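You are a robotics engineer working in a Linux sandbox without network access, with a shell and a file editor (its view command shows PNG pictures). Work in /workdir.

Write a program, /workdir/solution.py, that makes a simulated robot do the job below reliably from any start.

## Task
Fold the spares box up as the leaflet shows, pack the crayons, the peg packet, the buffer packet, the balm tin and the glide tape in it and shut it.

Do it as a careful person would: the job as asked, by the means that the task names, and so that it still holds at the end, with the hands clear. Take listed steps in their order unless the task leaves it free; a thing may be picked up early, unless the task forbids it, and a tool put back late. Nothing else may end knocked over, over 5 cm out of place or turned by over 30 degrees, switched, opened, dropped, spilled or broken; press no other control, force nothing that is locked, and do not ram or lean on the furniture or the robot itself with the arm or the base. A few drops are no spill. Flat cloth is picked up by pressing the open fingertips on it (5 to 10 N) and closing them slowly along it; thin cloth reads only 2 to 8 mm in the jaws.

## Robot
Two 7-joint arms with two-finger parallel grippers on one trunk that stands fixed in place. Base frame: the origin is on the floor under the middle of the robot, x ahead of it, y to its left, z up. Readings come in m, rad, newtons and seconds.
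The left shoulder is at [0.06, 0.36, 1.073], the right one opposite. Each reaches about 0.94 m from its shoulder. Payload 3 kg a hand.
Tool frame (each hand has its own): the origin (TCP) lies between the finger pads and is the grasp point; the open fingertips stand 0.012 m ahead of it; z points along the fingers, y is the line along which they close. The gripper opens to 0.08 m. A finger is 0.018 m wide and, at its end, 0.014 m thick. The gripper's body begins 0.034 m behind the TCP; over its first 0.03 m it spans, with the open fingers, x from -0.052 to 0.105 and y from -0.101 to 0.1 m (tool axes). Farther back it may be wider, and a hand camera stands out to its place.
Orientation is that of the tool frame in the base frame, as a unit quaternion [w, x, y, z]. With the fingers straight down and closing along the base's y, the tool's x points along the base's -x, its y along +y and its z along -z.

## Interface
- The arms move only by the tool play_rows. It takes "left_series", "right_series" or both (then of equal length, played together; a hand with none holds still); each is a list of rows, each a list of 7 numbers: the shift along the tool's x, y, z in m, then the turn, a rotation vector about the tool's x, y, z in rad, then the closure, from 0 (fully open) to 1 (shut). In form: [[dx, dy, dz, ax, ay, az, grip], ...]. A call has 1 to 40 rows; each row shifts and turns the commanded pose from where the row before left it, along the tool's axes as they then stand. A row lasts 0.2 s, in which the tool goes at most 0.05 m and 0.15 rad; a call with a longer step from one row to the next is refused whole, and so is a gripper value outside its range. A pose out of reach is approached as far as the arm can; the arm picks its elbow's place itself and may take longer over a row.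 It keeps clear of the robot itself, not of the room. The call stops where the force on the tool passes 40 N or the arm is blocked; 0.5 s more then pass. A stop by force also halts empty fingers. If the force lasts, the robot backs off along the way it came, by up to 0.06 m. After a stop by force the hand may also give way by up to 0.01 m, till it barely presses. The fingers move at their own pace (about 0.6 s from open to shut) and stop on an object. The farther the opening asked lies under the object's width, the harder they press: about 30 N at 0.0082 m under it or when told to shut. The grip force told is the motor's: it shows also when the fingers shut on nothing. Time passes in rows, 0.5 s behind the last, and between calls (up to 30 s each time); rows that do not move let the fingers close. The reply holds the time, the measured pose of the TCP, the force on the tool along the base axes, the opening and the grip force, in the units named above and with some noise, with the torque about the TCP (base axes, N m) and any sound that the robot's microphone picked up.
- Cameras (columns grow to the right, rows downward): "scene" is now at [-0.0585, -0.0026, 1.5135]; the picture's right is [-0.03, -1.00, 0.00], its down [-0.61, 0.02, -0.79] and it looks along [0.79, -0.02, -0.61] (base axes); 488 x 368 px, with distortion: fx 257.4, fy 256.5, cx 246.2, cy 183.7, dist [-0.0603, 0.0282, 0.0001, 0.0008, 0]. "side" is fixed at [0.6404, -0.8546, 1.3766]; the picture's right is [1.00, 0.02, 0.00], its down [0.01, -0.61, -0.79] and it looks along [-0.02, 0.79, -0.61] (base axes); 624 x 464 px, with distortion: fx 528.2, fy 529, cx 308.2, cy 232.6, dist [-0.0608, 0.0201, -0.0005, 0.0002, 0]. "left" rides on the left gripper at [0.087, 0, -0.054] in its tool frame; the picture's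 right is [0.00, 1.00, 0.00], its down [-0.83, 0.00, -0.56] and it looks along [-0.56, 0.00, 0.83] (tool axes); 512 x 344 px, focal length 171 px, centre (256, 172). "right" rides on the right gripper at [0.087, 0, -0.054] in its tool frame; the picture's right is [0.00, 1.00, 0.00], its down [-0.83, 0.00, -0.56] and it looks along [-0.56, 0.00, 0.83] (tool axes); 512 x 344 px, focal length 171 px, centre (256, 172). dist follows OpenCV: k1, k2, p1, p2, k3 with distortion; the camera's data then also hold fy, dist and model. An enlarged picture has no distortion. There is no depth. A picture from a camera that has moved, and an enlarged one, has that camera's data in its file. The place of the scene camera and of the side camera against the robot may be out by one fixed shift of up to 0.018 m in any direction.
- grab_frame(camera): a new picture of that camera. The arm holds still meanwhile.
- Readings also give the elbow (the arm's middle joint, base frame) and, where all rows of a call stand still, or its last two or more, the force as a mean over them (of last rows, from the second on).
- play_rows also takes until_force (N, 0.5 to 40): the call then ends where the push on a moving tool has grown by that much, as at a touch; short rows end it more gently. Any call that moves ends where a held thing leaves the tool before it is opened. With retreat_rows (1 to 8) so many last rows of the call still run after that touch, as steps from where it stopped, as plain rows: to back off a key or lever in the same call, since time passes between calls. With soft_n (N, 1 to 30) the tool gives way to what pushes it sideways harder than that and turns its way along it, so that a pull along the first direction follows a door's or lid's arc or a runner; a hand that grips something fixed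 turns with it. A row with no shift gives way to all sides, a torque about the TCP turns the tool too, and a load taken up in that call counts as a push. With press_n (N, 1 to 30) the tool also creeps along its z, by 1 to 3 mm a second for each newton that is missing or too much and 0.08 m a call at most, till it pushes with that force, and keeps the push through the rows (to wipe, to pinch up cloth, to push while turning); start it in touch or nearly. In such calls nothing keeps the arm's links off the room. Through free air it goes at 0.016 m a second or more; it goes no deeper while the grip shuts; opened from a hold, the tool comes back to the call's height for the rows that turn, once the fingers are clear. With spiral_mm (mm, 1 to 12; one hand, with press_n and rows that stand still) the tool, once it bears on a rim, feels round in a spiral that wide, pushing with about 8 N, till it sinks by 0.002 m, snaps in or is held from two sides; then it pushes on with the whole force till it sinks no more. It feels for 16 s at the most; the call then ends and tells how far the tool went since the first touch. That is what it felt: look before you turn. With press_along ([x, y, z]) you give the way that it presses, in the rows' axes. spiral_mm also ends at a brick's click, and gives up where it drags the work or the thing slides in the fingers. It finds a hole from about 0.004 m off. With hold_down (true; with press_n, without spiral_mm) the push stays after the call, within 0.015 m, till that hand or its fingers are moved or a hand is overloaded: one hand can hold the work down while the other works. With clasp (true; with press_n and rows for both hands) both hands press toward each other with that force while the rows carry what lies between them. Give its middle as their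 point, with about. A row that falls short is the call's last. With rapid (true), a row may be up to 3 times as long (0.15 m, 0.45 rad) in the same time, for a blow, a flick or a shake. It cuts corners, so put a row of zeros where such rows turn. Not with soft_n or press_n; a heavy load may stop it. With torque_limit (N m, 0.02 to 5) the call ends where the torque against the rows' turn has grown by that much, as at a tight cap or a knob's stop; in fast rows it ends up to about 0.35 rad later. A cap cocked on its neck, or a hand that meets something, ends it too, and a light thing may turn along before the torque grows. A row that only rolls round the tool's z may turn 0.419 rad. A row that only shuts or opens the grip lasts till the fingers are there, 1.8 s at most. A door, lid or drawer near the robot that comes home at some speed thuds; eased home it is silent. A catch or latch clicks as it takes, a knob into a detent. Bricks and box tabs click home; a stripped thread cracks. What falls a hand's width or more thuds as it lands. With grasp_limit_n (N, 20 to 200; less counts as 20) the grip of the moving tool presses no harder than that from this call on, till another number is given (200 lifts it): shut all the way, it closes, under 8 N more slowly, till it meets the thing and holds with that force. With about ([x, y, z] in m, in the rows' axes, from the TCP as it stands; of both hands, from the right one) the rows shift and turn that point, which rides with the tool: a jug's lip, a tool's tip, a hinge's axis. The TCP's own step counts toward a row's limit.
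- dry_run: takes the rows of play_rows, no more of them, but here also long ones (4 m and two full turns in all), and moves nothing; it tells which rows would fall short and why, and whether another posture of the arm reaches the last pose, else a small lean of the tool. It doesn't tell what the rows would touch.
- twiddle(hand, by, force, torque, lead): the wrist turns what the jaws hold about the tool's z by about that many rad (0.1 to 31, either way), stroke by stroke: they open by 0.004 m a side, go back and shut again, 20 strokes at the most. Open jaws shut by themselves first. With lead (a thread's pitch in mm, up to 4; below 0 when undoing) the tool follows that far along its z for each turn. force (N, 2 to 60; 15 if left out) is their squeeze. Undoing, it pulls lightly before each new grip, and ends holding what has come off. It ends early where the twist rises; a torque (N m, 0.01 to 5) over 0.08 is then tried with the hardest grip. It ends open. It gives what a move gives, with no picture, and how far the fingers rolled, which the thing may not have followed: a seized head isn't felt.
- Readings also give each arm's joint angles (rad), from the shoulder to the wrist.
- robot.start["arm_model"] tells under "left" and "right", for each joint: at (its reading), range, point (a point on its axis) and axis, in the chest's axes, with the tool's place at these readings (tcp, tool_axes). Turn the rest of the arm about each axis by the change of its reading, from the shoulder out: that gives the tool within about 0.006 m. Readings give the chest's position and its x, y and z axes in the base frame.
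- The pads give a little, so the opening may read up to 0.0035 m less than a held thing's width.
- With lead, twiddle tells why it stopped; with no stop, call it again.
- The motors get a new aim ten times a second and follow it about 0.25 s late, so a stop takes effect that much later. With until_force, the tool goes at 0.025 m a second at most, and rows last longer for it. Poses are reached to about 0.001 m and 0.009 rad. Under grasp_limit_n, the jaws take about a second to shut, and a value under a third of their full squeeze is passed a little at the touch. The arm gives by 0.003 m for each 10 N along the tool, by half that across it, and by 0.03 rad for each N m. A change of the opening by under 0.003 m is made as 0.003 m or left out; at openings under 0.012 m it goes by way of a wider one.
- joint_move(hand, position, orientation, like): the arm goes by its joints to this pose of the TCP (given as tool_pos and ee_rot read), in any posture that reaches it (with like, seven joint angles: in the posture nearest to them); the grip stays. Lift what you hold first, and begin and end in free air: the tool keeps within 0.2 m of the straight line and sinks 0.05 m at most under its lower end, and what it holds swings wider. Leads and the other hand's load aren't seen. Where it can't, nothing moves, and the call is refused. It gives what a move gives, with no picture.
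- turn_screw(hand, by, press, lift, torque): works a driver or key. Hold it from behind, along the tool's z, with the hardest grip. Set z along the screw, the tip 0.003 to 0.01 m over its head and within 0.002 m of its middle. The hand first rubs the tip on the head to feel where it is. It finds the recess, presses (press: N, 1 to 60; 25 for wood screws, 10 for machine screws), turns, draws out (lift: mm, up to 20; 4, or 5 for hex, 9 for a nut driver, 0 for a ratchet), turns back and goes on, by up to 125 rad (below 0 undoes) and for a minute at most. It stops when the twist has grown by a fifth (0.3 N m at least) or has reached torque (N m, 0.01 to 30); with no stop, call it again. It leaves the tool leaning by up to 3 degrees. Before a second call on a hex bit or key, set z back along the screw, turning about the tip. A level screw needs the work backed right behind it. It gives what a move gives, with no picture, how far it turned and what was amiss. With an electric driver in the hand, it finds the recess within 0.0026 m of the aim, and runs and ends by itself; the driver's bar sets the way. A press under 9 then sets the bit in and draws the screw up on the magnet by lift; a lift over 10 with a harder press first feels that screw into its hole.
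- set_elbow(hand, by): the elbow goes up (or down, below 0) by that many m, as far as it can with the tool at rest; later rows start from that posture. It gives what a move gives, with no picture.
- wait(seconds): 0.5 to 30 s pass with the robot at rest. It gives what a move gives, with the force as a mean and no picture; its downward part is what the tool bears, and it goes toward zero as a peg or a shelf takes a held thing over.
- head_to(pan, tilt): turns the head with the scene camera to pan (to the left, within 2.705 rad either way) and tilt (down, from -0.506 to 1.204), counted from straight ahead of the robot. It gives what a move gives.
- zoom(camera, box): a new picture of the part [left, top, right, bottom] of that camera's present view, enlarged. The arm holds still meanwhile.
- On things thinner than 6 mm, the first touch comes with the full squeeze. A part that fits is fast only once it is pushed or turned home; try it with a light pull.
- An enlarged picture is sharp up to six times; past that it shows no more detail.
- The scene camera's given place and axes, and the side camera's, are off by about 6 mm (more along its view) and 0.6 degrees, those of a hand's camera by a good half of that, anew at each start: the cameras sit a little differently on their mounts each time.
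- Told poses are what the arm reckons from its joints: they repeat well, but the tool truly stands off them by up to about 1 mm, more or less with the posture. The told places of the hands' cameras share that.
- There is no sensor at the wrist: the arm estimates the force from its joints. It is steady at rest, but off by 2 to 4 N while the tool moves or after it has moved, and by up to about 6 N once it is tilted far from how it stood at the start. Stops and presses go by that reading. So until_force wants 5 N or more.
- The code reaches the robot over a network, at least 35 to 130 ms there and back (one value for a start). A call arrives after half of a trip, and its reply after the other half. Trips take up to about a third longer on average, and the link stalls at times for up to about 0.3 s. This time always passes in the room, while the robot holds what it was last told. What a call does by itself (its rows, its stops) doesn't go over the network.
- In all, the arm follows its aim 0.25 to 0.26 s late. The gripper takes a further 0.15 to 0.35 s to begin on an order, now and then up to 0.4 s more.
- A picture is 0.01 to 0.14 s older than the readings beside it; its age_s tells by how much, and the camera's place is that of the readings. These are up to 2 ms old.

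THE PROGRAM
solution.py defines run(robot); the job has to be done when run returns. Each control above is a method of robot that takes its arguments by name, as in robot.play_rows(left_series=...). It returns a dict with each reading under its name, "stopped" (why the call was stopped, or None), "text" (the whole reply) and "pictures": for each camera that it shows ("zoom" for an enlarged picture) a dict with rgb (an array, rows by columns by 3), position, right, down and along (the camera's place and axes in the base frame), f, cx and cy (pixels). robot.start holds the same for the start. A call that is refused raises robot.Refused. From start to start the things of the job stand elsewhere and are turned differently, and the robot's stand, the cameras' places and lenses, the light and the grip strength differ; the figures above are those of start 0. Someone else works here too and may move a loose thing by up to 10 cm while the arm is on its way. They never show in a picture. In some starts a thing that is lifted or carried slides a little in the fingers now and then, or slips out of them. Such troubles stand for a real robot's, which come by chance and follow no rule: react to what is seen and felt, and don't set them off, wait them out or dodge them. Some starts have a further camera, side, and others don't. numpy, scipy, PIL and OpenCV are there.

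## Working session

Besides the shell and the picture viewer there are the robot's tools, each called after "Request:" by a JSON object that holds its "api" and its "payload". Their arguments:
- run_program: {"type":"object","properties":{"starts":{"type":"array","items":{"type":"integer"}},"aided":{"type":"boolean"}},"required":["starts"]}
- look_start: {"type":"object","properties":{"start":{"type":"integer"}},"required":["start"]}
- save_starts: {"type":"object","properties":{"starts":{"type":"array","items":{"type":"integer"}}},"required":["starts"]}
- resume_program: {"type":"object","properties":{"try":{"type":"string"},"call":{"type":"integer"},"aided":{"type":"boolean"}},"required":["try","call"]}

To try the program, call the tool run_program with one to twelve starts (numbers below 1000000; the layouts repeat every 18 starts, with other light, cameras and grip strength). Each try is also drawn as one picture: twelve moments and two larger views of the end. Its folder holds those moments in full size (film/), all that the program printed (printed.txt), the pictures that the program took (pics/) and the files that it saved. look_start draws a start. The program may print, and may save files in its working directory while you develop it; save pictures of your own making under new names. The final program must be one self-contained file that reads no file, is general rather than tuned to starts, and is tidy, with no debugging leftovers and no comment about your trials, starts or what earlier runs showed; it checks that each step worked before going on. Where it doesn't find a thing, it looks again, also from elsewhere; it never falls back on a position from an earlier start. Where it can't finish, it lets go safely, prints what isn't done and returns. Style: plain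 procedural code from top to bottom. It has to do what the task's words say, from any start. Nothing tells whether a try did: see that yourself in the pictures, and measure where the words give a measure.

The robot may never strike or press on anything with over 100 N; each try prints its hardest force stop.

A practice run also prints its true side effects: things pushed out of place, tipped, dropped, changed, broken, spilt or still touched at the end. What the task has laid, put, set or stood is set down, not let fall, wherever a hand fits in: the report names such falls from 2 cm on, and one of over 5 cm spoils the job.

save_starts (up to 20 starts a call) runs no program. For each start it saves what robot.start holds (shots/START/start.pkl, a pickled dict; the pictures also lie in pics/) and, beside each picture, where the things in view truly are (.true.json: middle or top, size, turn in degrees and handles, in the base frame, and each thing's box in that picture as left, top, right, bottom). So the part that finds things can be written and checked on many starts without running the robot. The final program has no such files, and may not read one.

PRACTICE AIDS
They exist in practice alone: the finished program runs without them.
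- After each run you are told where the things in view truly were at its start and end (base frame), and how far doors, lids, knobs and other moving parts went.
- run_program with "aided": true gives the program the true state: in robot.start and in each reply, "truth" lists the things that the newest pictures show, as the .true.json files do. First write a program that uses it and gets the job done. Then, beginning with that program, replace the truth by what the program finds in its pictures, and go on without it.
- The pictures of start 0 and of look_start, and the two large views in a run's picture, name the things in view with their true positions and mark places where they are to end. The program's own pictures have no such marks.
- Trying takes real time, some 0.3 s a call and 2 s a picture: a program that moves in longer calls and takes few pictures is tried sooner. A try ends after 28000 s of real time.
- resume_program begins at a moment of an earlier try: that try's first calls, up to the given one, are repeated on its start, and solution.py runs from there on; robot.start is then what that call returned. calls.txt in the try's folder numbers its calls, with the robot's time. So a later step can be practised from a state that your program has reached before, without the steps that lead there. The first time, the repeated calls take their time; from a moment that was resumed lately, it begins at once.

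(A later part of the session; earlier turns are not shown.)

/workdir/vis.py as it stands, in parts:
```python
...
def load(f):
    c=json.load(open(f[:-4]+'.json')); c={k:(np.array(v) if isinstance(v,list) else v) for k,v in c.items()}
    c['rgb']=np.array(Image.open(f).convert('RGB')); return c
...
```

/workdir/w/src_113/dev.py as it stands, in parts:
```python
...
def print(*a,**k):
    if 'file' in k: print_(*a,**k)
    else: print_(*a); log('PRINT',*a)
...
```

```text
truly, at the end (base frame, m): spares box middle [0.645, -0.115, 0.741], turned 2.0 degrees; crayons middle [0.602, -0.064, 0.752], turned 2.0 degrees; spares box inside top [0.645, -0.113, 0.743], turned 2.0 degrees; peg packet middle [0.681, -0.062, 0.753], turned 2.0 degrees; buffer packet middle [0.646, -0.14, 0.752], turned -88.0 degrees; balm tin middle [0.589, -0.138, 0.753], turned -68.0 degrees; glide tape middle [0.701, -0.134, 0.752], turned -127.0 degrees; spares box wall top middle [0.648, -0.198, 0.793], turned to 79.7 degrees (shut 90.0, open 0.0); spares box front wall middle [0.648, -0.201, 0.767], turned to 89.5 degrees (shut 90.0, open 0.0); spares box inner wall middle [0.648, -0.194, 0.769], turned to 99.3 degrees (shut 90.0, open 0.0); spares box lid flap middle [0.648, -0.19, 0.769], turned to 86.6 degrees (shut 90.0, open 0.0); spares box right front ear middle [0.715, -0.196, 0.767], turned to 89.6 degrees (shut 90.0, open 0.0); spares box left front ear middle [0.581, -0.2, 0.767], turned to 89.6 degrees (shut 90.0, open 0.0); spares box lid middle [0.645, -0.108, 0.791], turned to 93.2 degrees (shut 90.0, open 0.0); spares box back wall middle [0.642, -0.027, 0.767], turned to 87.6 degrees (shut 90.0, open 0.0); spares box right back ear middle [0.71, -0.029, 0.767], turned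 to 89.5 degrees (shut 90.0, open 0.0)
truly, parts that move: spares box left lid wing turns from 90 (shut) to 0 (open) degrees: 0 at the start, 0 to 155.2 on the way, 90.8 at the end; spares box lid flap turns from 90 (shut) to 0 (open) degrees: 0 at the start, 0 to 122.8 on the way, 86.6 at the end; spares box lid turns from 90 (shut) to 0 (open) degrees: 0 at the start, 0 to 93.3 on the way, 93.2 at the end; spares box left front ear turns from 90 (shut) to 0 (open) degrees: -0 at the start, -41.1 to 147.5 on the way, 89.6 at the end; spares box left back ear turns from 90 (shut) to 0 (open) degrees: 0 at the start, -42.4 to 145 on the way, 89.5 at the end; spares box inner wall turns from 90 (shut) to 0 (open) degrees: -0 at the start, -0 to 109.9 on the way, 99.3 at the end; spares box wall top turns from 90 (shut) to 0 (open) degrees: -0 at the start, -0.1 to 98.3 on the way, 79.7 at the end; spares box back wall turns from 90 (shut) to 0 (open) degrees: -0 at the start, -0.6 to 90.5 on the way, 87.6 at the end

start 123: the program ran to its end; ended at 1326 s after 682 calls; force stops 2, the hardest at 40 N; side effects: none; picture: runs/113_start123/film.png
truly, at the start (base frame, m): spares box middle [0.702, -0.056, 0.741], turned 8.0 degrees; crayons middle [0.676, 0.362, 0.749], turned -18.0 degrees; spares box inside top [0.702, -0.054, 0.743], turned 8.0 degrees; peg packet middle [0.8, 0.354, 0.75], turned -99.0 degrees; buffer packet middle [0.651, -0.435, 0.749], turned -92.0 degrees; balm tin middle [0.736, -0.389, 0.75], turned -91.0 degrees; glide tape middle [0.885, -0.392, 0.749], turned -97.0 degrees; spares box lid middle [0.67, 0.161, 0.741], turned to 0.0 degrees (shut 90.0, open 0.0); spares box left lid wing middle [0.559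, 0.148, 0.741], turned to 0.0 degrees (shut 90.0, open 0.0); spares box back wall middle [0.686, 0.055, 0.741], turned to -0.0 degrees (shut 90.0, open 0.0); spares box left back ear middle [0.565, 0.037, 0.741], turned to 0.0 degrees (shut 90.0, open 0.0); spares box lid flap middle [0.655, 0.263, 0.741], turned to 0.0 degrees (shut 90.0, open 0.0); spares box right lid wing middle [0.78, 0.181, 0.741], turned to 0.0 degrees (shut 90.0, open 0.0); spares box right back ear middle [0.807, 0.073, 0.741], turned to 0.0 degrees (shut 90.0, open 0.0); spares box left front ear middle [0.598, -0.185, 0.741], turned to -0.0 degrees (shut 90.0, open 0.0); spares box left side middle [0.582, -0.074, 0.741], turned to 0.0 degrees (shut 90.0, open 0.0)
truly, at the end (base frame, m): spares box middle [0.647, -0.12, 0.741], turned 2.0 degrees; crayons middle [0.605, -0.065, 0.752], turned 1.0 degrees; spares box inside top [0.647, -0.119, 0.743], turned 2.0 degrees; peg packet middle [0.682, -0.064, 0.753], turned -178.0 degrees; buffer packet middle [0.637, -0.147, 0.752], turned -96.0 degrees; balm tin middle [0.591, -0.136, 0.753], turned -97.0 degrees; spares box wall top middle [0.65, -0.204, 0.793], turned to 79.9 degrees (shut 90.0, open 0.0); spares box lid flap middle [0.649, -0.195, 0.789], turned to 91.0 degrees (shut 90.0, open 0.0); spares box front wall middle [0.65, -0.207, 0.767], turned to 89.5 degrees (shut 90.0, open 0.0); spares box inner wall middle [0.65, -0.2, 0.769], turned to 99.2 degrees (shut 90.0, open 0.0); spares box right front ear middle [0.717, -0.201, 0.767], turned to 89.6 degrees (shut 90.0, open 0.0); spares box left front ear middle [0.582, -0.206, 0.768], turned to 89.6 degrees (shut 90.0, open 0.0); spares box lid middle [0.647, -0.112,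 0.801], turned to 86.8 degrees (shut 90.0, open 0.0); spares box right lid wing middle [0.737, -0.115, 0.782], turned to 94.3 degrees (shut 90.0, open 0.0); spares box back wall middle [0.644, -0.032, 0.767], turned to 87.1 degrees (shut 90.0, open 0.0); spares box right back ear middle [0.712, -0.035, 0.767], turned to 89.5 degrees (shut 90.0, open 0.0)
truly, parts that move: spares box lid turns from 90 (shut) to 0 (open) degrees: 0 at the start, -0.1 to 86.8 on the way, 86.8 at the end; spares box left lid wing turns from 90 (shut) to 0 (open) degrees: 0 at the start, 0 to 157.7 on the way, 93.1 at the end; spares box back wall turns from 90 (shut) to 0 (open) degrees: -0 at the start, -0.2 to 90.5 on the way, 87.1 at the end; spares box left back ear turns from 90 (shut) to 0 (open) degrees: 0 at the start, -32.9 to 145.6 on the way, 89.4 at the end; spares box lid flap turns from 90 (shut) to 0 (open) degrees: 0 at the start, 0 to 121 on the way, 91 at the end; spares box right lid wing turns from 90 (shut) to 0 (open) degrees: 0 at the start, 0 to 158.1 on the way, 94.3 at the end; spares box right back ear turns from 90 (shut) to 0 (open) degrees: 0 at the start, -35.1 to 146.1 on the way, 89.5 at the end; spares box left front ear turns from 90 (shut) to 0 (open) degrees: -0 at the start, -33 to 146.4 on the way, 89.6 at the end
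Broke off while folding the near side: stopped in row 34 (left hand): the force on the tool passed its limit at 40 N (the readings are from after the stop); the commanded pose is now the measured one
Broke off while folding the near side: stopped in row 34 (left hand): the force on the tool passed its limit at 40 N (the readings are from after the stop); the commanded pose is now the measured one
Broke off while packing the balm tin: stopped in row 6 (right hand): the held thing left the tool; the commanded pose is now the measured one

start 124: the program ran to its end; ended at 1093 s after 588 calls; force stops 1, the hardest at 40 N; side effects: none; picture: runs/113_start124/film.png
truly, at the start (base frame, m): spares box middle [0.674, -0.129, 0.741], turned -4.0 degrees; crayons middle [0.682, 0.293, 0.749], turned 20.0 degrees; spares box inside top [0.674, -0.127, 0.743], turned -4.0 degrees; peg packet middle [0.819, 0.281, 0.75], turned -60.0 degrees; buffer packet middle [0.659, -0.389, 0.749], turned -69.0 degrees; balm tin middle [0.743, -0.393, 0.75], turned -72.0 degrees; glide tape middle [0.827, -0.337, 0.749], turned -84.0 degrees; spares box left lid wing middle [0.578, 0.101, 0.741], turned to 0.0 degrees (shut 90.0, open 0.0); spares box left back ear middle [0.56, -0.009, 0.741], turned to 0.0 degrees (shut 90.0, open 0.0); spares box lid middle [0.689, 0.09, 0.741], turned to 0.0 degrees (shut 90.0, open 0.0); spares box lid flap middle [0.696, 0.192, 0.741], turned to 0.0 degrees (shut 90.0, open 0.0); spares box left front ear middle [0.545, -0.233, 0.741], turned to -0.0 degrees (shut 90.0, open 0.0); spares box inner wall middle [0.663, -0.298, 0.741], turned to -0.0 degrees (shut 90.0, open 0.0); spares box back wall middle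 [0.682, -0.017, 0.741], turned to -0.0 degrees (shut 90.0, open 0.0); spares box wall top middle [0.665, -0.27, 0.741], turned to -0.0 degrees (shut 90.0, open 0.0); spares box front wall middle [0.667, -0.241, 0.741], turned to -0.0 degrees (shut 90.0, open 0.0)
truly, at the end (base frame, m): spares box middle [0.647, -0.12, 0.741], turned 2.0 degrees; crayons middle [0.606, -0.063, 0.752], turned 2.0 degrees; spares box inside top [0.647, -0.118, 0.743], turned 2.0 degrees; buffer packet middle [0.648, -0.144, 0.752], turned -88.0 degrees; balm tin middle [0.592, -0.134, 0.753], turned -71.0 degrees; glide tape middle [0.703, -0.131, 0.752], turned -82.0 degrees; spares box wall top middle [0.65, -0.203, 0.793], turned to 79.8 degrees (shut 90.0, open 0.0); spares box lid flap middle [0.649, -0.195, 0.771], turned to 87.2 degrees (shut 90.0, open 0.0); spares box front wall middle [0.65, -0.206, 0.767], turned to 89.5 degrees (shut 90.0, open 0.0); spares box inner wall middle [0.65, -0.199, 0.769], turned to 99.3 degrees (shut 90.0, open 0.0); spares box right front ear middle [0.716, -0.201, 0.766], turned to 89.6 degrees (shut 90.0, open 0.0); spares box left front ear middle [0.583, -0.205, 0.767], turned to 89.6 degrees (shut 90.0, open 0.0); spares box lid middle [0.647, -0.112, 0.792], turned to 92.6 degrees (shut 90.0, open 0.0); spares box back wall middle [0.645, -0.032, 0.767], turned to 87.5 degrees (shut 90.0, open 0.0); spares box right lid wing middle [0.738, -0.113, 0.773], turned to 92.5 degrees (shut 90.0, open 0.0); spares box right back ear middle [0.712, -0.034, 0.766], turned to 89.5 degrees (shut 90.0, open 0.0)
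truly, parts that move: spares box left lid wing turns from 90 (shut) to 0 (open) degrees: 0 at the start, 0 to 159.7 on the way, 95.1 at the end; spares box left back ear turns from 90 (shut) to 0 (open) degrees: 0 at the start, -33.7 to 146.6 on the way, 89.5 at the end; spares box lid turns from 90 (shut) to 0 (open) degrees: 0 at the start, -0.1 to 92.6 on the way, 92.6 at the end; spares box lid flap turns from 90 (shut) to 0 (open) degrees: 0 at the start, 0 to 119.3 on the way, 87.2 at the end; spares box left front ear turns from 90 (shut) to 0 (open) degrees: -0 at the start, -33.7 to 145.2 on the way, 89.6 at the end; spares box inner wall turns from 90 (shut) to 0 (open) degrees: -0 at the start, -0 to 109.6 on the way, 99.3 at the end; spares box back wall turns from 90 (shut) to 0 (open) degrees: -0 at the start, -0.3 to 90.5 on the way, 87.5 at the end; spares box wall top turns from 90 (shut) to 0 (open) degrees: -0 at the start, -0.2 to 98.2 on the way, 79.8 at the end
Broke off while folding the far side: stopped in row 4 (right hand): the force on the tool passed its limit at 40 N (the readings are from after the stop); the commanded pose is now the measured one

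start 125: the program ran to its end; ended at 1076 s after 562 calls; force stops 0; side effects: none; picture: runs/113_start125/film.png
truly, at the start (base frame, m): spares box middle [0.724, -0.139, 0.741], turned 12.0 degrees; crayons middle [0.616, 0.316, 0.749], turned 8.0 degrees; spares box inside top [0.723, -0.137, 0.743], turned 12.0 degrees; peg packet middle [0.777, 0.307, 0.75], turned -76.0 degrees; buffer packet middle [0.607, -0.398, 0.749], turned -118.0 degrees; balm tin middle [0.735, -0.375, 0.75], turned -75.0 degrees; glide tape middle [0.926, -0.282, 0.749], turned -57.0 degrees; spares box lid flap middle [0.656, 0.176, 0.741], turned to 0.0 degrees (shut 90.0, open 0.0); spares box lid middle [0.677, 0.076, 0.741], turned to 0.0 degrees (shut 90.0, open 0.0); spares box right lid wing middle [0.786, 0.102, 0.741], turned to 0.0 degrees (shut 90.0, open 0.0); spares box left lid wing middle [0.567, 0.055, 0.741], turned to 0.0 degrees (shut 90.0, open 0.0); spares box left front ear middle [0.628, -0.274, 0.741], turned to -0.0 degrees (shut 90.0, open 0.0); spares box left side middle [0.604, -0.164, 0.741], turned to 0.0 degrees (shut 90.0, open 0.0); spares box back wall middle [0.7, -0.029, 0.741], turned to -0.0 degrees (shut 90.0, open 0.0); spares box right back ear middle [0.819, -0.004, 0.741], turned to 0.0 degrees (shut 90.0, open 0.0); spares box left back ear middle [0.581, -0.055, 0.741], turned to 0.0 degrees (shut 90.0, open 0.0)
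truly, at the end (base frame, m): spares box middle [0.646, -0.118, 0.741], turned 1.0 degrees; crayons middle [0.608, -0.061, 0.752], turned 1.0 degrees; spares box inside top [0.646, -0.116, 0.743], turned 1.0 degrees; peg packet middle [0.687, -0.061, 0.753], turned 1.0 degrees; buffer packet middle [0.65, -0.142, 0.752], turned -89.0 degrees; balm tin middle [0.594, -0.133, 0.753], turned -74.0 degrees; glide tape middle [0.706, -0.132, 0.752], turned -56.0 degrees; spares box wall top middle [0.648, -0.201, 0.793], turned to 84.8 degrees (shut 90.0, open 0.0); spares box front wall middle [0.648, -0.204, 0.767], turned to 89.5 degrees (shut 90.0, open 0.0); spares box lid flap middle [0.648, -0.193, 0.77], turned to 86.9 degrees (shut 90.0, open 0.0); spares box inner wall middle [0.648, -0.197, 0.768], turned to 94.4 degrees (shut 90.0, open 0.0); spares box right front ear middle [0.715, -0.199, 0.766], turned to 89.6 degrees (shut 90.0, open 0.0); spares box left front ear middle [0.582, -0.203, 0.766], turned to 89.6 degrees (shut 90.0, open 0.0); spares box lid middle [0.646, -0.11, 0.792], turned to 92.8 degrees (shut 90.0, open 0.0); spares box back wall middle [0.644, -0.03, 0.767], turned to 87.6 degrees (shut 90.0, open 0.0); spares box right lid wing middle [0.737, -0.112, 0.772], turned to 93.0 degrees (shut 90.0, open 0.0)
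truly, parts that move: spares box lid flap turns from 90 (shut) to 0 (open) degrees: 0 at the start, 0 to 122.3 on the way, 86.9 at the end; spares box lid turns from 90 (shut) to 0 (open) degrees: 0 at the start, -0.1 to 92.9 on the way, 92.8 at the end; spares box right lid wing turns from 90 (shut) to 0 (open) degrees: 0 at the start, 0 to 155.9 on the way, 93 at the end; spares box left lid wing turns from 90 (shut) to 0 (open) degrees: 0 at the start, 0 to 159.6 on the way, 95.1 at the end; spares box left front ear turns from 90 (shut) to 0 (open) degrees: -0 at the start, -43 to 145.9 on the way, 89.6 at the end; spares box left side turns from 90 (shut) to 0 (open) degrees: 0 at the start, 0 to 151 on the way, 91.5 at the end; spares box back wall turns from 90 (shut) to 0 (open) degrees: -0 at the start, -0.2 to 90.5 on the way, 87.6 at the end; spares box right back ear turns from 90 (shut) to 0 (open) degrees: 0 at the start, -32.7 to 146.8 on the way, 89.5 at the end
```

```bash
cd /workdir; ./N 113_start116 100 150 260 | grep -v '^CHECK' | cut -c1-260
```

```text
.#100 fold_far_side>hold L z5.5 w70.2 q[42 48 -1 99 -24 24 65] F [-1 4 18] [1 2 -0] 
.#101 fold_far_side>hold L z5.5 w70.2 q[42 48 -1 99 -24 23 65] F [1 3 21] [1 2 -0] 
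.#102 hover>grip R z248.8 w0.0 q[-37 -24 29 152 15 50 -20] F [1 2 21] [2 1 1] 
.#103 approach>hover R z148.7 w0.0 q[2 51 17 69 4 67 -170] F [1 2 20] [1 -1 -0] 
.#105 fold_far_side>fold_far R z14.7 w0.0 q[3 64 16 66 2 57 -172] F [2 2 20] [1 -0 -2] 
.#106 fold_far_side>fold_far R z33.5 w0.0 q[2 53 16 83 4 50 -173] F [1 3 21] [6 0 -4] sF68
.#107 fold_far_side>fold_far R z28.7 w0.0 q[1 47 18 97 5 43 -172] F [-0 3 22] [5 -6 8] sF138 eFf-6 eFb-6
.#108 fold_far>crease_for R z26.4 w0.0 q[1 47 18 97 5 42 -172] F [-0 3 22] [5 -6 12] sF142 eFf-16 eFb-16
.#109 fold_far>crease_for R z24.6 w0.0 q[-5 48 24 98 -3 42 -168] F [-0 3 22] [3 -5 14] sF145 eFf-23 eFb-23
.#110 fold_far>crease_for R z24.0 w0.0 q[-5 48 24 98 -3 42 -168] F [-0 3 22] [2 -6 14] eFf-28 eFb-28
.#111 crease_for>wait F [-1 3 22] [3 -5 13] sF148 eFf-30 eFb-31
.#112 fold_far_side>fold_far R z33.9 w0.0 q[-4 55 23 83 -4 50 -169] F [-1 3 22] [-0 1 -1] sF88 eFf-14 eFb-15
.#113 fold_far_side>fold_far R z33.7 w0.0 q[-3 56 23 81 -4 52 -169] F [-1 3 22] [0 0 -1] 
.#114 fold_far>rise R z148.0 w0.0 q[-6 45 26 82 -2 61 -167] F [-1 3 22] [0 0 -1] 
.#116 hover>grip R z147.5 w79.8 q[-6 45 26 82 -2 61 -167] F [-2 2 -2] [1 0 -1] 
.#118 hover>grip L z148.7 w80.0 q[40 31 2 104 -20 36 59] F [0 2 -2] [-0 2 -1] 
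SEE #121 True 490/491 1s [602.2 -119.9 2.1] err[0.6 -0.9 -0.2] sF=88 eFf=-14 eFb=-15 wF=22 in=81
STEP folding the near side #121
.#122 park>hover L z248.4 w80.0 q[-32 -26 34 153 18 51 -13] F [-2 0 0] [1 1 -0] 
.#123 hover>grip R z208.2 w0.0 q[11 23 -2 102 3 67 8] F [-2 1 0] [1 2 -0] 
.#124 approach>hover R z148.0 w0.0 q[19 -7 11 158 -140 23 -196] F [0 0 -1] [2 2 -1] 
.#126 fold_near_side>fold_near R z-28.0 w0.0 q[16 30 15 150 -154 51 -182] F [0 -0 -1] [1 2 -1] 
.#127 hover>grip L z248.4 w69.9 q[-32 -26 34 153 18 51 -13] F [-0 0 -1] [1 2 -0] 
.#128 approach>hover L z148.1 w69.9 q[38 39 1 87 -7 49 -135] F [-0 3 -1] [0 2 -2] 
.#130 fold_near>hold L z15.8 w69.9 q[39 53 1 85 -7 38 -134] F [-1 0 -3] [1 1 -2] 
.#131 fold_near>hold L z7.0 w69.9 q[39 54 1 84 -8 37 -133] F [-0 -0 0] [1 1 -2] 
.#132 fold_near>hold L z4.6 w69.9 q[38 54 1 84 -8 37 -134] F [-4 3 12] [1 1 -2] 
.#133 fold_near>hold L z4.5 w69.9 q[38 54 1 85 -8 37 -133] F [-4 3 18] [1 1 -2] 
.#134 fold_near>hold L z4.5 w69.9 q[38 54 1 85 -8 36 -133] F [0 1 22] [1 1 -2] 
.#135 fold_near_side>fold_near R z27.1 w0.0 q[13 28 12 134 -153 32 -191] F [4 1 21] [-14 0 4] sN141 eNf-12 eNb-12
.#136 fold_near>crease_for R z24.7 w0.0 q[13 28 12 134 -153 32 -191] F [5 0 20] [-17 -2 9] sN146 eNf-24 eNb-24
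.#137 fold_near>crease_for R z23.7 w0.0 q[13 28 12 134 -154 32 -191] F [5 0 21] [-16 -2 11] sN149 eNf-33 eNb-33
.#138 fold_near>crease_for R z22.4 w0.0 q[13 29 12 133 -154 32 -191] F [5 0 20] [-15 -1 8] sN151 eNf-43 eNb-43
.#139 crease_for>wait F [5 1 21] [-14 -1 8] eNb-47
.#140 fold_near_side>fold_near R z25.3 w0.0 q[15 23 13 145 -153 39 -186] F [4 1 22] [2 2 -2] sN90 eNf-22 eNb-24
.#141 fold_near>rise L z147.7 w69.9 q[38 38 1 89 -7 48 -135] F [-1 1 -2] [2 2 -1] 
.#142 fold_near_side>fold_near L z198.1 w69.9 q[31 25 2 103 -6 47 -141] F [1 -0 -2] [1 2 -2] 
.#143 fold_near_side>fold_near R z25.1 w0.0 q[16 21 14 149 -152 40 -186] F [0 0 -1] [2 1 -0] 
.#144 fold_near>rise R z148.0 w0.0 q[15 -2 12 152 -142 21 -197] F [-0 -0 -0] [1 1 -2] 
.#145 hover>grip R z148.1 w80.0 q[15 -2 12 152 -142 22 -197] F [0 0 -0] [1 2 -2] 
#146 REFUSED joint_move it found no way there; nothing moved {'hand': 'right', 'position': [0.6521675971625488, -0.2599491470424768, 0.96], 'like': [0.15657889743717063, 0.2, 0, 2, 0, 1, 0.15657889743717063], 'orientation': [-0.10452846326765346, 0.0, 0.994521
PRINT Not done: folding the box, packing it, shutting it (a pose is out of reach)
END {'crayons': (array([799., 299., 749]), 0), 'peg packet': (array([828., 232., 750]), 0), 'buffer packet': (array([600., -415., 749]), 0), 'balm tin': (array([715., -413., 750]), 0), 'glide tape': (array([825., -359., 749]), 0)}
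```

```bash
cd /workdir && ./N 113_start120 128 150 330 | grep -v '^CHECK'; echo; ./N 113_start115 96 125 260
```

```text
.#128 approach>hover L z148.0 w69.6 q[37 37 1 92 -6 47 -136] F [0 1 1] [-4 -1 -3] 
.#130 fold_near>hold L z16.8 w69.6 q[36 51 1 89 -8 36 -133] F [-1 1 1] [-4 -2 -3] 
.#131 fold_near>hold L z6.9 w69.6 q[36 52 1 88 -8 35 -133] F [-0 0 2] [-4 -2 -3] 
.#132 fold_near>hold L z4.3 w69.6 q[37 52 0 88 -7 35 -134] F [-4 3 16] [-4 -1 -3] 
.#133 fold_near>hold L z4.2 w69.6 q[37 52 0 88 -7 34 -134] F [0 0 19] [-4 -1 -3] 
.#134 fold_near>hold L z4.2 w69.6 q[37 52 0 88 -7 34 -134] F [-2 1 26] [-4 -1 -3] 
.#135 fold_near_side>fold_near R z27.0 w0.0 q[15 28 11 133 -152 32 -192] F [4 1 24] [-16 -4 3] sN140 eNf-9 eNb-9
.#136 fold_near>crease_for R z24.6 w0.0 q[15 29 11 132 -152 32 -192] F [5 1 23] [-17 -5 8] sN145 eNf-21 eNb-21
.#137 fold_near>crease_for R z23.3 w0.0 q[15 29 11 132 -152 32 -192] F [5 1 23] [-17 -5 9] sN147 eNf-28 eNb-28
.#138 fold_near>crease_for R z23.0 w0.0 q[15 29 11 132 -152 32 -192] F [5 1 23] [-16 -5 8] eNf-32 eNb-32
.#139 crease_for>wait F [5 1 23] [-14 -3 4] sN151 eNf-43 eNb-44
.#140 fold_near_side>fold_near R z25.2 w0.0 q[17 23 13 144 -152 38 -187] F [4 1 24] [-2 -2 -1] sN89 eNf-22 eNb-22
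.#141 fold_near>rise L z148.2 w69.6 q[37 36 1 93 -6 46 -135] F [-1 0 0] [-3 -2 -2] 
.#142 fold_near_side>fold_near L z197.0 w69.6 q[30 24 1 106 -5 46 -142] F [-0 1 1] [-2 -2 -2] 
.#143 fold_near_side>fold_near R z25.3 w0.0 q[18 22 13 147 -151 40 -186] F [-0 1 0] [-2 -2 -1] 
.#144 fold_near>rise R z147.7 w0.0 q[17 -1 12 151 -140 22 -198] F [-0 1 0] [-3 -2 -2] 
.#145 hover>grip R z147.7 w79.8 q[17 -1 12 151 -140 22 -198] F [-0 1 0] [-3 -1 -2] 
#146 REFUSED joint_move it found no way there; nothing moved {'hand': 'right', 'position': [0.6526984533418105, -0.24083421606012761, 0.96], 'like': [0.18571061627931545, 0.2, 0, 2, 0, 1, 0.18571061627931545], 'orientation': [-0.10452846326765346, 0.0, 0.9945218953682733, 0.0]}
PRINT Not done: folding the box, packing it, shutting it (a pose is out of reach)
END {'crayons': (array([654., 335., 749]), 0), 'peg packet': (array([798., 314., 750]), 0), 'buffer packet': (array([575., -356., 749]), 0), 'balm tin': (array([719., -420., 750]), 0), 'glide tape': (array([914., -307., 749]), 0)}

.#97 fold_far_side>hold L z17.2 w69.9 q[41 46 -1 100 -24 25 64] F [0 -1 -2] [-0 -1 -0] 
.#98 fold_far_side>hold L z8.0 w69.9 q[41 47 -1 100 -24 24 64] F [-0 1 -3] [-0 -1 -0] 
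.#99 fold_far_side>hold L z4.6 w69.9 q[42 48 -1 100 -24 24 65] F [-2 1 11] [-0 -1 -0] 
.#100 fold_far_side>hold L z4.6 w69.9 q[42 48 -1 100 -24 23 65] F [-0 1 16] [-0 -1 -0] 
.#101 fold_far_side>hold L z4.5 w69.9 q[42 48 -1 100 -24 23 65] F [-1 1 18] [-0 -1 -0] 
.#102 hover>grip R z248.5 w0.0 q[-38 -24 29 152 15 50 -20] F [-1 2 18] [0 -0 -1] 
.#103 approach>hover R z148.1 w0.0 q[1 50 17 70 3 66 -170] F [-1 1 17] [-2 -0 -1] 
CHECK right fold_far 313 406 [1.3 1.4 0.2]
.#105 fold_far_side>fold_far R z14.9 w0.0 q[3 63 15 67 3 57 -173] F [-1 2 18] [-1 -0 -0] 
.#106 fold_far_side>fold_far R z34.2 w0.0 q[1 53 17 84 4 50 -173] F [-1 1 18] [4 -2 -2] sF71
.#107 fold_far_side>fold_far R z29.1 w0.0 q[0 46 18 98 5 42 -172] F [-2 1 18] [9 -6 8] sF140 eFf-10 eFb-10
.#108 fold_far>crease_for R z26.2 w0.0 q[-5 48 24 98 -3 42 -168] F [-2 1 18] [8 -6 11] sF145 eFf-22 eFb-22
.#109 fold_far>crease_for R z24.5 w0.0 q[-11 50 30 98 -10 42 -163] F [-2 1 18] [8 -6 12] sF148 eFf-30 eFb-31
.#110 fold_far>crease_for R z24.1 w0.0 q[-12 51 32 98 -13 42 -162] F [-3 0 17] [8 -6 15] eFb-34
.#111 crease_for>wait F [-3 1 18] [7 -5 15] eFb-36
.#112 fold_far_side>fold_far R z33.9 w0.0 q[-10 57 31 84 -13 51 -164] F [-3 1 17] [-1 -0 0] sF88 eFf-15 eFb-18
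.#113 fold_far_side>fold_far R z34.0 w0.0 q[-10 58 31 81 -13 52 -164] F [-4 2 19] [-2 -1 -0] 
.#114 fold_far>rise R z147.9 w0.0 q[-12 47 35 83 -10 61 -163] F [-3 1 18] [-0 -0 -2] 
.#116 hover>grip R z147.4 w80.1 q[-12 47 35 83 -10 61 -163] F [-1 -0 -2] [-0 -1 -0] 
.#118 hover>grip L z148.2 w79.8 q[40 31 2 105 -20 35 59] F [-0 -1 -1] [-0 1 -2] 
SEE #121 True 539/542 1s [599.7 -121.5 2 ] err[-0.6 -0.9 0.1] sF=88 eFf=-15(-4) eFb=-18 wF=21 in=79
STEP folding the near side #121
.#122 park>hover L z247.9 w79.8 q[-32 -26 34 153 18 51 -13] F [0 -0 0] [1 -1 -1] 
.#123 hover>grip R z207.9 w0.0 q[9 22 0 103 2 67 8] F [0 -0 0] [1 -1 -1] 
.#124 approach>hover R z148.0 w0.0 q[17 -7 12 158 -140 23 -195] F [0 -0 -0] [-0 -2 -0] 
CHECK right fold_near 402 432 [0.4 0.1 0.1]
```

```bash
cd /workdir && for s in 114 115 118 123 124; do echo == $s; grep -n -B4 -A1 -E '^PRINT Broke off while folding' runs/113_start$s/log.txt | sed -e 's/  */ /g' | cut -c1-200 | grep -v CHECK; done; echo; grep -h -E 'REFUSED' runs/11[3]_*/log.txt runs/09*/log.txt | cut -c1-140 | head -20; sed -n 146,149p runs/113_start116/calls.txt
```

```text
== 114
120-.#132 fold_near>hold L z4.2 w69.9 q[ 35 49 0 95 -7 32 -137] F [-2. 4. 12.] [ 1. -0. 0.] 
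121-.#133 fold_near>hold L z4.1 w69.9 q[ 35 49 0 95 -7 31 -136] F [ 1. 2. 18.] [ 1. -0. 0.] 
122-.#134 fold_near>hold L z4.0 w69.9 q[ 35 49 0 95 -7 31 -136] F [-1. 2. 23.] [ 1. -0. 0.] 
123-!#135 fold_near_side>fold_near R z30.8 w0.0 q[ 19 29 11 131 -145 32 -195] F [2. 2. 1.] [-1. 1. 2.] sN132 stopped in row 33 (left hand): the force on the tool passed its limit at 40 N (the readings
124:PRINT Broke off while folding the near side: stopped in row 33 (left hand): the force on the tool passed its limit at 40 N (the readings are from after the stop); the commanded pose is now the mea
125-.#136 back_off>grip L z4.1 w80.1 q[ 35 49 0 95 -7 31 -136] F [ 2. 2. -0.] [-1. 1. 2.] 
== 115
120-.#132 fold_near>hold L z3.6 w69.9 q[ 39 54 1 85 -7 37 -133] F [-2. 2. 11.] [-2. -2. -0.] 
121-.#133 fold_near>hold L z3.6 w69.9 q[ 39 54 1 85 -7 36 -133] F [-2. 2. 17.] [-2. -2. -0.] 
122-.#134 fold_near>hold L z3.5 w69.9 q[ 39 54 0 85 -8 36 -133] F [-0. 1. 21.] [-2. -2. -0.] 
123-!#135 fold_near_side>fold_near R z31.3 w0.0 q[ 13 26 12 136 -153 33 -190] F [-1. -2. 0.] [-2. -2. 2.] sN130 stopped in row 34 (left hand): the force on the tool passed its limit at 40 N (the readi
124:PRINT Broke off while folding the near side: stopped in row 34 (left hand): the force on the tool passed its limit at 40 N (the readings are from after the stop); the commanded pose is now the mea
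125-.#136 back_off>grip L z3.8 w79.8 q[ 39 54 1 85 -8 37 -133] F [ 0. -2. 3.] [-2. -2. 2.] 
--
159-.#172 fold_near>hold L z3.7 w69.6 q[ 39 54 1 85 -8 37 -133] F [-2. 2. 12.] [-2. -3. -0.] 
160-.#173 fold_near>hold L z3.6 w69.6 q[ 39 54 0 85 -8 36 -133] F [-2. 2. 18.] [-2. -3. -0.] 
161-.#174 fold_near>hold L z3.6 w69.6 q[ 39 54 0 85 -8 36 -133] F [ 0. -0. 20.] [-2. -3. -0.] 
162-!#175 fold_near_side>fold_near R z30.3 w0.0 q[ 12 26 12 137 -154 34 -190] F [ 1. -1. -2.] [-2. -2. 2.] sN131 stopped in row 34 (left hand): the force on the tool passed its limit at 40 N (the read
163:PRINT Broke off while folding the near side: stopped in row 34 (left hand): the force on the tool passed its limit at 40 N (the readings are from after the stop); the commanded pose is now the mea
164-.#176 back_off>grip L z3.9 w79.8 q[ 39 54 1 85 -8 36 -132] F [ 0. -1. -2.] [-2. -2. 2.] 
== 118
120-.#132 fold_near>hold L z3.6 w70.1 q[ 39 54 0 85 -7 37 -133] F [-1. 2. 12.] [-2. -3. 2.] 
121-.#133 fold_near>hold L z3.5 w70.1 q[ 39 54 0 85 -7 36 -133] F [-1. 1. 18.] [-2. -3. 2.] 
122-.#134 fold_near>hold L z3.4 w70.1 q[ 39 54 0 85 -7 36 -133] F [ 0. -0. 22.] [-2. -3. 2.] 
123-!#135 fold_near_side>fold_near R z31.1 w0.0 q[ 13 26 12 136 -155 33 -190] F [ 2. -0. 0.] [-4. -2. 4.] sN131 stopped in row 33 (left hand): the force on the tool passed its limit at 40 N (the readi
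124:PRINT Broke off while folding the near side: stopped in row 33 (left hand): the force on the tool passed its limit at 40 N (the readings are from after the stop); the commanded pose is now the mea
125-.#136 back_off>grip L z3.7 w79.8 q[ 39 54 0 85 -7 37 -133] F [ 2. -0. 3.] [-4. -4. 4.] 
== 123
120-.#132 fold_near>hold L z4.3 w70.0 q[ 39 54 0 84 -7 37 -133] F [-2. 1. 9.] [-0. 1. 0.] 
121-.#133 fold_near>hold L z4.2 w70.0 q[ 39 54 0 84 -7 37 -133] F [-3. 3. 16.] [-0. 1. 0.] 
122-.#134 fold_near>hold L z4.2 w70.0 q[ 39 54 0 85 -7 37 -133] F [-0. 1. 21.] [-0. 1. 0.] 
123-!#135 fold_near_side>fold_near R z31.2 w0.0 q[ 13 26 11 136 -155 32 -189] F [-4. 2. 6.] [-0. 0. 4.] sN131 stopped in row 34 (left hand): the force on the tool passed its limit at 40 N (the reading
124:PRINT Broke off while folding the near side: stopped in row 34 (left hand): the force on the tool passed its limit at 40 N (the readings are from after the stop); the commanded pose is now the mea
125-.#136 back_off>grip R z30.1 w14.0 q[ 13 26 11 136 -155 32 -189] F [-0. 0. 1.] [-0. 1. 4.] 
--
159-.#172 fold_near>hold L z4.3 w70.0 q[ 39 54 0 85 -6 36 -134] F [-5. 2. 15.] [-0. 1. 0.] 
160-.#173 fold_near>hold L z4.3 w70.0 q[ 39 54 0 85 -6 36 -134] F [-0. -0. 18.] [-0. 1. 0.] 
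161-.#174 fold_near>hold L z4.2 w70.0 q[ 39 54 0 85 -7 36 -134] F [-1. 1. 24.] [-0. 1. 0.] 
162-!#175 fold_near_side>fold_near R z29.8 w0.2 q[ 13 26 12 136 -153 33 -190] F [-1. 0. 0.] [ 1. -0. 2.] sN132 stopped in row 34 (left hand): the force on the tool passed its limit at 40 N (the readin
163:PRINT Broke off while folding the near side: stopped in row 34 (left hand): the force on the tool passed its limit at 40 N (the readings are from after the stop); the commanded pose is now the mea
164-.#176 back_off>grip L z4.4 w80.0 q[ 39 54 0 85 -7 36 -134] F [-1. 1. 2.] [ 1. -0. 3.] 
== 124
68-.#79 slide>drag_blank L z61.5 w0.0 q[ 27 31 -2 118 21 28 -81] R z61.6 w0.0 q[ 21 30 -2 120 21 29 -91] F [-2. -0. 3.] [ 1. -2. 0.] 
69-.#80 slide>drag_blank L z14.2 w0.0 q[ 26 37 -1 116 24 24 -84] R z13.4 w0.0 q[ 21 36 -1 118 25 25 -94] F [-2. -0. 2.] [-0. -2. 1.] 
70-!#81 slide>drag_blank L z4.5 w0.0 q[ 26 39 -1 116 24 23 -84] R z4.7 w0.0 q[ 20 37 -1 118 25 24 -95] F [-1. -0. -0.] [ 1. 0. -0.] stopped in row 4 (right hand): the force on the tool passed its limi
71:PRINT Broke off while folding the far side: stopped in row 4 (right hand): the force on the tool passed its limit at 40 N (the readings are from after the stop); the commanded pose is now the measu
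72-.#82 back_off>grip R z4.8 w14.0 q[ 20 37 -1 118 25 24 -95] F [-1. -0. 0.] [ 0. 0. -1.] 

#146 REFUSED joint_move it found no way there; nothing moved {'hand': 'right', 'position': [0.6521675971625488, -0.2599491470424768, 0.96], 
#69 REFUSED joint_move it found no way there; nothing moved {'hand': 'right', 'position': [0.655506609351555, -0.25708658574986987, 0.96], '
#146 REFUSED joint_move it found no way there; nothing moved {'hand': 'right', 'position': [0.6526984533418105, -0.24083421606012761, 0.96],
#69 REFUSED joint_move it found no way there; nothing moved {'hand': 'right', 'position': [0.651730715379016, -0.2591756885324057, 0.96], 'l
#341 REFUSED joint_move it found no way there; nothing moved {'hand': 'right', 'position': [0.622629489115287, -0.2596154968256202, 0.96], '
#548 REFUSED joint_move it found no way there; nothing moved {'hand': 'left', 'position': [0.48119607739740816, 0.21003542158529465, 0.9], '
146 283.7 s play_rows
```

```bash
cd /workdir && for d in runs/113_*; do echo $d; grep -E 'fold_near>rise R|viewpoints>hover R' $d/log.txt | grep -A1 -m1 'fold_near>rise R' | sed -e 's/  */ /g' | cut -c1-110; done; python3 - <<'E'
import pickle,glob
d=pickle.load(open(sorted(glob.glob('/workdir/shots/*/start.pkl'))[0],'rb'))
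import numpy as np
for h in ('left','right'):
    m=d['arm_model'][h]
    js=m['joints'] if isinstance(m,dict) and 'joints' in m else m
    try: print(h,[np.round(np.degrees(j['range'])).tolist() for j in js])
    except Exception as e: print(h,m)
E
```

```text
runs/113_start114
.#184 fold_near>rise R z148.1 w0.0 q[ 21 2 12 148 -130 24 -204] F [1. 1. 1.] [ 0. 1. -2.] 
.#186 viewpoints>hover R z208.4 w80.1 q[ 12 24 2 100 2 67 14] F [-0. 1. 0.] [-0. 0. -0.] 
runs/113_start115
.#222 fold_near>rise R z147.5 w0.0 q[ 15 -2 12 153 -143 21 -196] F [-0. -0. -2.] [-2. -3. -2.] 
.#224 viewpoints>hover R z208.2 w80.1 q[ 8 22 1 104 2 67 8] F [ 1. -0. -2.] [-2. -1. -2.] 
runs/113_start116
.#144 fold_near>rise R z148.0 w0.0 q[ 15 -2 12 152 -142 21 -197] F [-0. -0. -0.] [ 1. 1. -2.] 
!#147 viewpoints>hover R z177.8 w80.0 q[ 38 23 -26 110 -164 -33 -178] F [-1. 2. -1.] [-0. 0. -2.] right hand o
runs/113_start117
.#143 fold_near>rise R z147.7 w0.0 q[ 14 -2 13 152 -143 21 -195] F [-2. 0. 1.] [ 0. -2. -1.] 
.#145 viewpoints>hover R z207.7 w80.0 q[ 8 22 1 103 2 67 8] F [-1. 0. -1.] [-1. -2. -0.] 
runs/113_start118
.#182 fold_near>rise R z148.1 w0.1 q[ 15 -2 13 153 -140 22 -197] F [ 1. -1. 1.] [-3. 0. 0.] 
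.#184 viewpoints>hover R z208.0 w80.0 q[ 8 22 1 103 2 67 8] F [0. 0. 1.] [ 1. -2. -2.] 
runs/113_start119
.#144 fold_near>rise R z147.4 w0.0 q[ 14 -2 13 153 -140 22 -197] F [ 1. -0. -3.] [ 1. -2. 1.] 
.#146 viewpoints>hover R z208.0 w79.9 q[ 8 22 2 103 1 67 9] F [ 0. -0. -3.] [ 0. -1. -0.] 
runs/113_start120
.#144 fold_near>rise R z147.7 w0.0 q[ 17 -1 12 151 -140 22 -198] F [-0. 1. 0.] [-3. -2. -2.] 
!#147 viewpoints>hover R z177.2 w79.8 q[ 40 23 -26 109 -164 -33 -177] F [0. 0. 0.] [-2. -1. -2.] right hand ou
runs/113_start121
.#142 fold_near>rise R z147.7 w0.0 q[ 15 -2 12 152 -144 21 -196] F [ 1. 0. -0.] [ 0. -1. 1.] 
.#144 viewpoints>hover R z208.4 w79.9 q[ 10 22 0 103 2 67 8] F [ 0. -0. -1.] [ 2. -1. 0.] 
runs/113_start122
.#144 fold_near>rise R z147.2 w0.0 q[ 14 -2 13 153 -142 22 -196] F [ 1. -1. -0.] [ 0. -0. -1.] 
.#146 viewpoints>hover R z207.3 w79.8 q[ 10 22 0 104 2 66 8] F [ 2. -1. -1.] [ 1. -1. -1.] 
runs/113_start123
.#222 fold_near>rise R z147.6 w0.0 q[ 15 -2 13 153 -141 22 -197] F [-1. 2. 1.] [-1. 0. -2.] 
.#224 viewpoints>hover R z207.5 w80.0 q[ 8 22 1 104 2 66 8] F [-1. 2. -1.] [-1. -0. -0.] 
runs/113_start124
.#163 fold_near>rise R z147.4 w0.0 q[ 15 -2 13 153 -141 22 -197] F [-0. -2. -1.] [-0. -3. 1.] 
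.#165 viewpoints>hover R z207.6 w80.1 q[ 8 22 1 104 2 66 8] F [ 0. -2. -0.] [-1. 0. -0.] 
runs/113_start125
.#144 fold_near>rise R z148.1 w0.0 q[ 15 -2 12 152 -144 21 -195] F [-1. 2. -2.] [ 6. 1. -1.] 
.#146 viewpoints>hover R z208.2 w79.5 q[ 8 22 1 103 2 67 8] F [-1. 0. -2.] [-1. 2. -2.] 
left {'at': [0.3454, -0.07679, 0.08796, 2.32809, 0.00855, 0.88977, 0.42673], 'range': [[-2.86234, 2.86234], [-1.72788, 1.72788], [-2.86234, 2.86234], [0.10472, 3.03687], [-2.86234, 2.86234], [-0.57596, 3.12414], [-3.64774, 2.07694]], 'point': [[0.06, 0.36, 0.0], [0.06, 0.36, 0.0], [0.0372, 0.3682, 0.3151], [0.1118, 0.3337, 0.3214], [0.4303, 0.1877, 0.1438], [0.4303, 0.1877, 0.1438], [0.5104, 0.1512, 0.0368]], 'axis': [[0.0, 0.0, -1.0], [0.3385, 0.941, 0.0], [0.0722, -0.026, -0.997], [0.4197, 0.9077, 0.0067], [-0.7071, 0.3223, 0.6294], [0.4148, 0.9099, 0.0001], [-0.0003, 0.0, 1.0]], 'slides': [False, False, False, False, False, False, False], 'tcp': [0.5104, 0.1512, -0.0632], 'tool_axes': [[-1.0, 0.0011, -0.0003], [0.0011, 1.0, 0.0], [0.0003, 0.0, -1.0]]}
right {'at': [0.10315, -0.33388, 0.14207, 2.4576, 0.05411, 1.01456, 0.20961], 'range': [[-2.86234, 2.86234], [-1.72788, 1.72788], [-2.86234, 2.86234], [0.10472, 3.03687], [-2.86234, 2.86234], [-0.57596, 3.12414], [-3.64774, 2.07694]], 'point': [[0.06, -0.36, 0.0], [0.06, -0.36, 0.0], [-0.043, -0.3707, 0.2986], [0.0325, -0.3511, 0.3253], [0.3933, -0.2701, 0.1929], [0.3933, -0.2701, 0.1929], [0.4795, -0.2519, 0.0859]], 'axis': [[0.0, 0.0, 1.0], [-0.1029, 0.9947, 0.0], [-0.3259, -0.0337, 0.9448], [-0.235, 0.9709, -0.0464], [0.8313, 0.176, -0.5272], [-0.2074, 0.9783, -0.0005], [0.001, -0.0003, -1.0]], 'slides': [False, False, False, False, False, False, False], 'tcp': [0.4796, -0.2519, -0.0141], 'tool_axes': [[-1.0, 0.0007, -0.001], [0.0007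, 1.0, -0.0003], [0.001, -0.0003, -1.0]]}
```

```bash
cd /workdir && grep -E 'THING|STUDY|^DO|PRINT|^STEP (pack|shut|push|bring)|MOVED|^END|^!' runs/113_start123/log.txt | sed -e 's/ STATE.*//' -e 's/  */ /g' | sed -n '/STEP pack crayons/,$p' | cut -c1-210; diff w/src_100/d_fold.py src/d_fold.py; diff w/src_100/b_move.py src/b_move.py; cat kin.py | head -40
```

```text
STEP pack crayons #481
THING crayons [676. 362. -18.] [-1.7 -0.5 -4.1]
DO put #484 left crayons 
THING crayons [676. 362. -18.] [-0.1 -0. 0.5]
THING crayons [529. -67. 2.] [ 1.3 0.2 -1.3]
STEP pack peg packet #502
THING peg packet [800. 354. -99.] [ 3.5 -0.5 -1.3]
DO put #505 left peg packet 
THING peg packet [800. 354. -99.] [ 0.2 1.1 -0.4]
THING peg packet [ 606. -66. -178.] [ 2.8 0.6 -1. ]
STEP pack buffer packet #523
THING buffer packet [ 651. -435. -92.] [-0.5 -0.4 -0.5]
DO put #526 right buffer packet 
THING buffer packet [ 651. -435. -92.] [-0.7 0.4 -0.2]
THING buffer packet [ 570. -147. -88.] [-1.1 3.2 0.1]
STEP pack balm tin #544
THING balm tin [ 736. -389. -91.] [ 0.5 -0.4 88. ]
DO put #547 right balm tin 
THING balm tin [ 736. -389. -91.] [ 0.5 0.4 87.4]
!#558 g>put R z70.1 w36.8 q[ 6 29 0 118 -1 33 5] F [-1. -1. 2.] [-0. 0. 1.] stopped in row 6 (right hand): the held thing left the tool; the commanded pose is now the measured one
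PRINT Broke off while packing the balm tin: stopped in row 6 (right hand): the held thing left the tool; the commanded pose is now the measured one
THING balm tin [ 677. -332. -98.] [ 0.1 0.6 -74.3]
THING balm tin [ 677. -332. -98.] [ -0.6 1. -84.7]
STUDY #579 balm tin [ 100.1 -214. ] z10 tilt 0 | 2 err [-0.4 0.9 1. ] spot [-0.6 1. ] 1.93
DO put #579 right balm tin 
THING balm tin [ 677. -332. -98.] [ 0.1 0.9 -83.1]
THING balm tin [ 515. -139. -97.] [ 3.6 0.1 -65.6]
STEP pack glide tape #598
THING glide tape [ 885. -392. -97.] [ 0.3 -0.6 -81.9]
DO fetch #601 right glide tape 
THING glide tape [ 885. -392. -97.] [ -3. 0.1 -78.1]
THING glide tape [ 767. -341. -97.] [ -3. -0.4 -80.7]
DO put #615 right glide tape 
THING glide tape [ 767. -341. -97.] [ -0.7 1. -85.2]
THING glide tape [ 626. -136. -96.] [ 0.6 -0.7 -86.2]
THING crayons [529. -67. 2.] [-0.1 -1.6 -0.4]
THING peg packet [ 606. -66. -178.] [-0.6 -1. -0.3]
THING buffer packet [ 570. -147. -88.] [-0.5 -0.8 -0.5]
THING balm tin [ 515. -139. -97.] [ -0. 1.2 -76. ]
THING glide tape [ 626. -136. -96.] [ 1. -1.5 -76.2]
STEP bringing the box back into its lane #638
STEP shutting the lid #638
THING crayons [529. -67. 2.] [ 0.7 -0.2 -1.9]
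THING peg packet [ 606. -66. -178.] [-0.7 -0.6 -1.4]
THING buffer packet [ 570. -147. -88.] [-0.3 -0.1 -0.4]
THING balm tin [ 515. -139. -97.] [ 0.4 0.7 87.8]
THING glide tape [ 626. -136. -96.] [ 0.3 -0.9 -81.5]
MOVED buffer packet 645 646 [ 570. -147. 752.] [ 562. -149. 752.] -96.0 0
MOVED glide tape 645 646 [ 626. -136. 752.] [ 607. -173. 752.] -35.0 0
STEP pushing the box back #671
END {'crayons': (array([605., -65., 752.]), 0), 'peg packet': (array([682., -64., 753.]), 0), 'buffer packet': (array([ 637., -147., 752.]), 0), 'balm tin': (array([ 591., -136., 753.]), 0), 'glide tape': (arra
import numpy as np, pickle
from scipy.spatial.transform import Rotation as Ro
np.set_printoptions(precision=3,suppress=True,linewidth=200)
ST=pickle.load(open('/workdir/shots/2/start.pkl','rb')); AM=ST['arm_model']
CH=np.array([0,0,1.073])
DOWN=np.diag([-1.,1,-1])
def rot(ax,deg):
    v={'x':[1,0,0],'y':[0,1,0],'z':[0,0,1]}[ax] if isinstance(ax,str) else ax
    v=np.array(v,float); return Ro.from_rotvec(v/np.linalg.norm(v)*np.radians(deg)).as_matrix()
def rod(a,t):
    K=np.array([[0,-a[2],a[1]],[a[2],0,-a[0]],[-a[1],a[0],0]]); return np.eye(3)+np.sin(t)*K+(1-np.cos(t))*K@K
M={h:{k:np.array(v,float) for k,v in AM[h].items()} for h in AM}
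for h in M:
    M[h]['axis']/=np.linalg.norm(M[h]['axis'],axis=1)[:,None]
def fk(h,q):
    m=M[h]; R=np.eye(3); t=np.zeros(3); P=[];A=[]
    for i in range(7):
        P.append(R@m['point'][i]+t); A.append(R@m['axis'][i])
        Ri=rod(m['axis'][i],q[i]-m['at'][i]); t=R@(m['point'][i]-Ri@m['point'][i])+t; R=R@Ri
    p=R@m['tcp']+t
    P=np.array(P);A=np.array(A)
    J=np.vstack([np.cross(A,p-P).T,A.T])
    return p+CH,R@m['tool_axes'].T,J,P+CH
def ik(h,p,R,q0=None,it=100):
    m=M[h]; q=np.array(m['at'] if q0 is None else q0,float); lo,hi=m['range'].T
    for k in range(it):
        pc,Rc,J,P=fk(h,q)
        e=np.r_[p-pc,0.3*Ro.from_matrix(R@Rc.T).as_rotvec()]
        if np.linalg.norm(e)<2e-4: break
        J=J*np.array([1,1,1,.3,.3,.3])[:,None]
        w=np.ones(7)
        for _ in range(2):
            Jw=J*w; dq=w*(Jw.T@np.linalg.solve(Jw@Jw.T+4e-4*np.eye(6),e))
            w=np.where(((q<=lo+1e-6)&(dq<0))|((q>=hi-1e-6)&(dq>0)),0,w)
        q=np.clip(q+dq*min(1,0.25/np.abs(dq).max()),lo,hi)
    return q,np.linalg.norm(e)
def tilt(az,t,yaw=0):
    "fingers lean by t deg toward azimuth az"
    a=np.radians(az); return rot([np.sin(a),-np.cos(a),0],t)@rot('z',yaw)@DOWN
if __name__=='__main__':
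```

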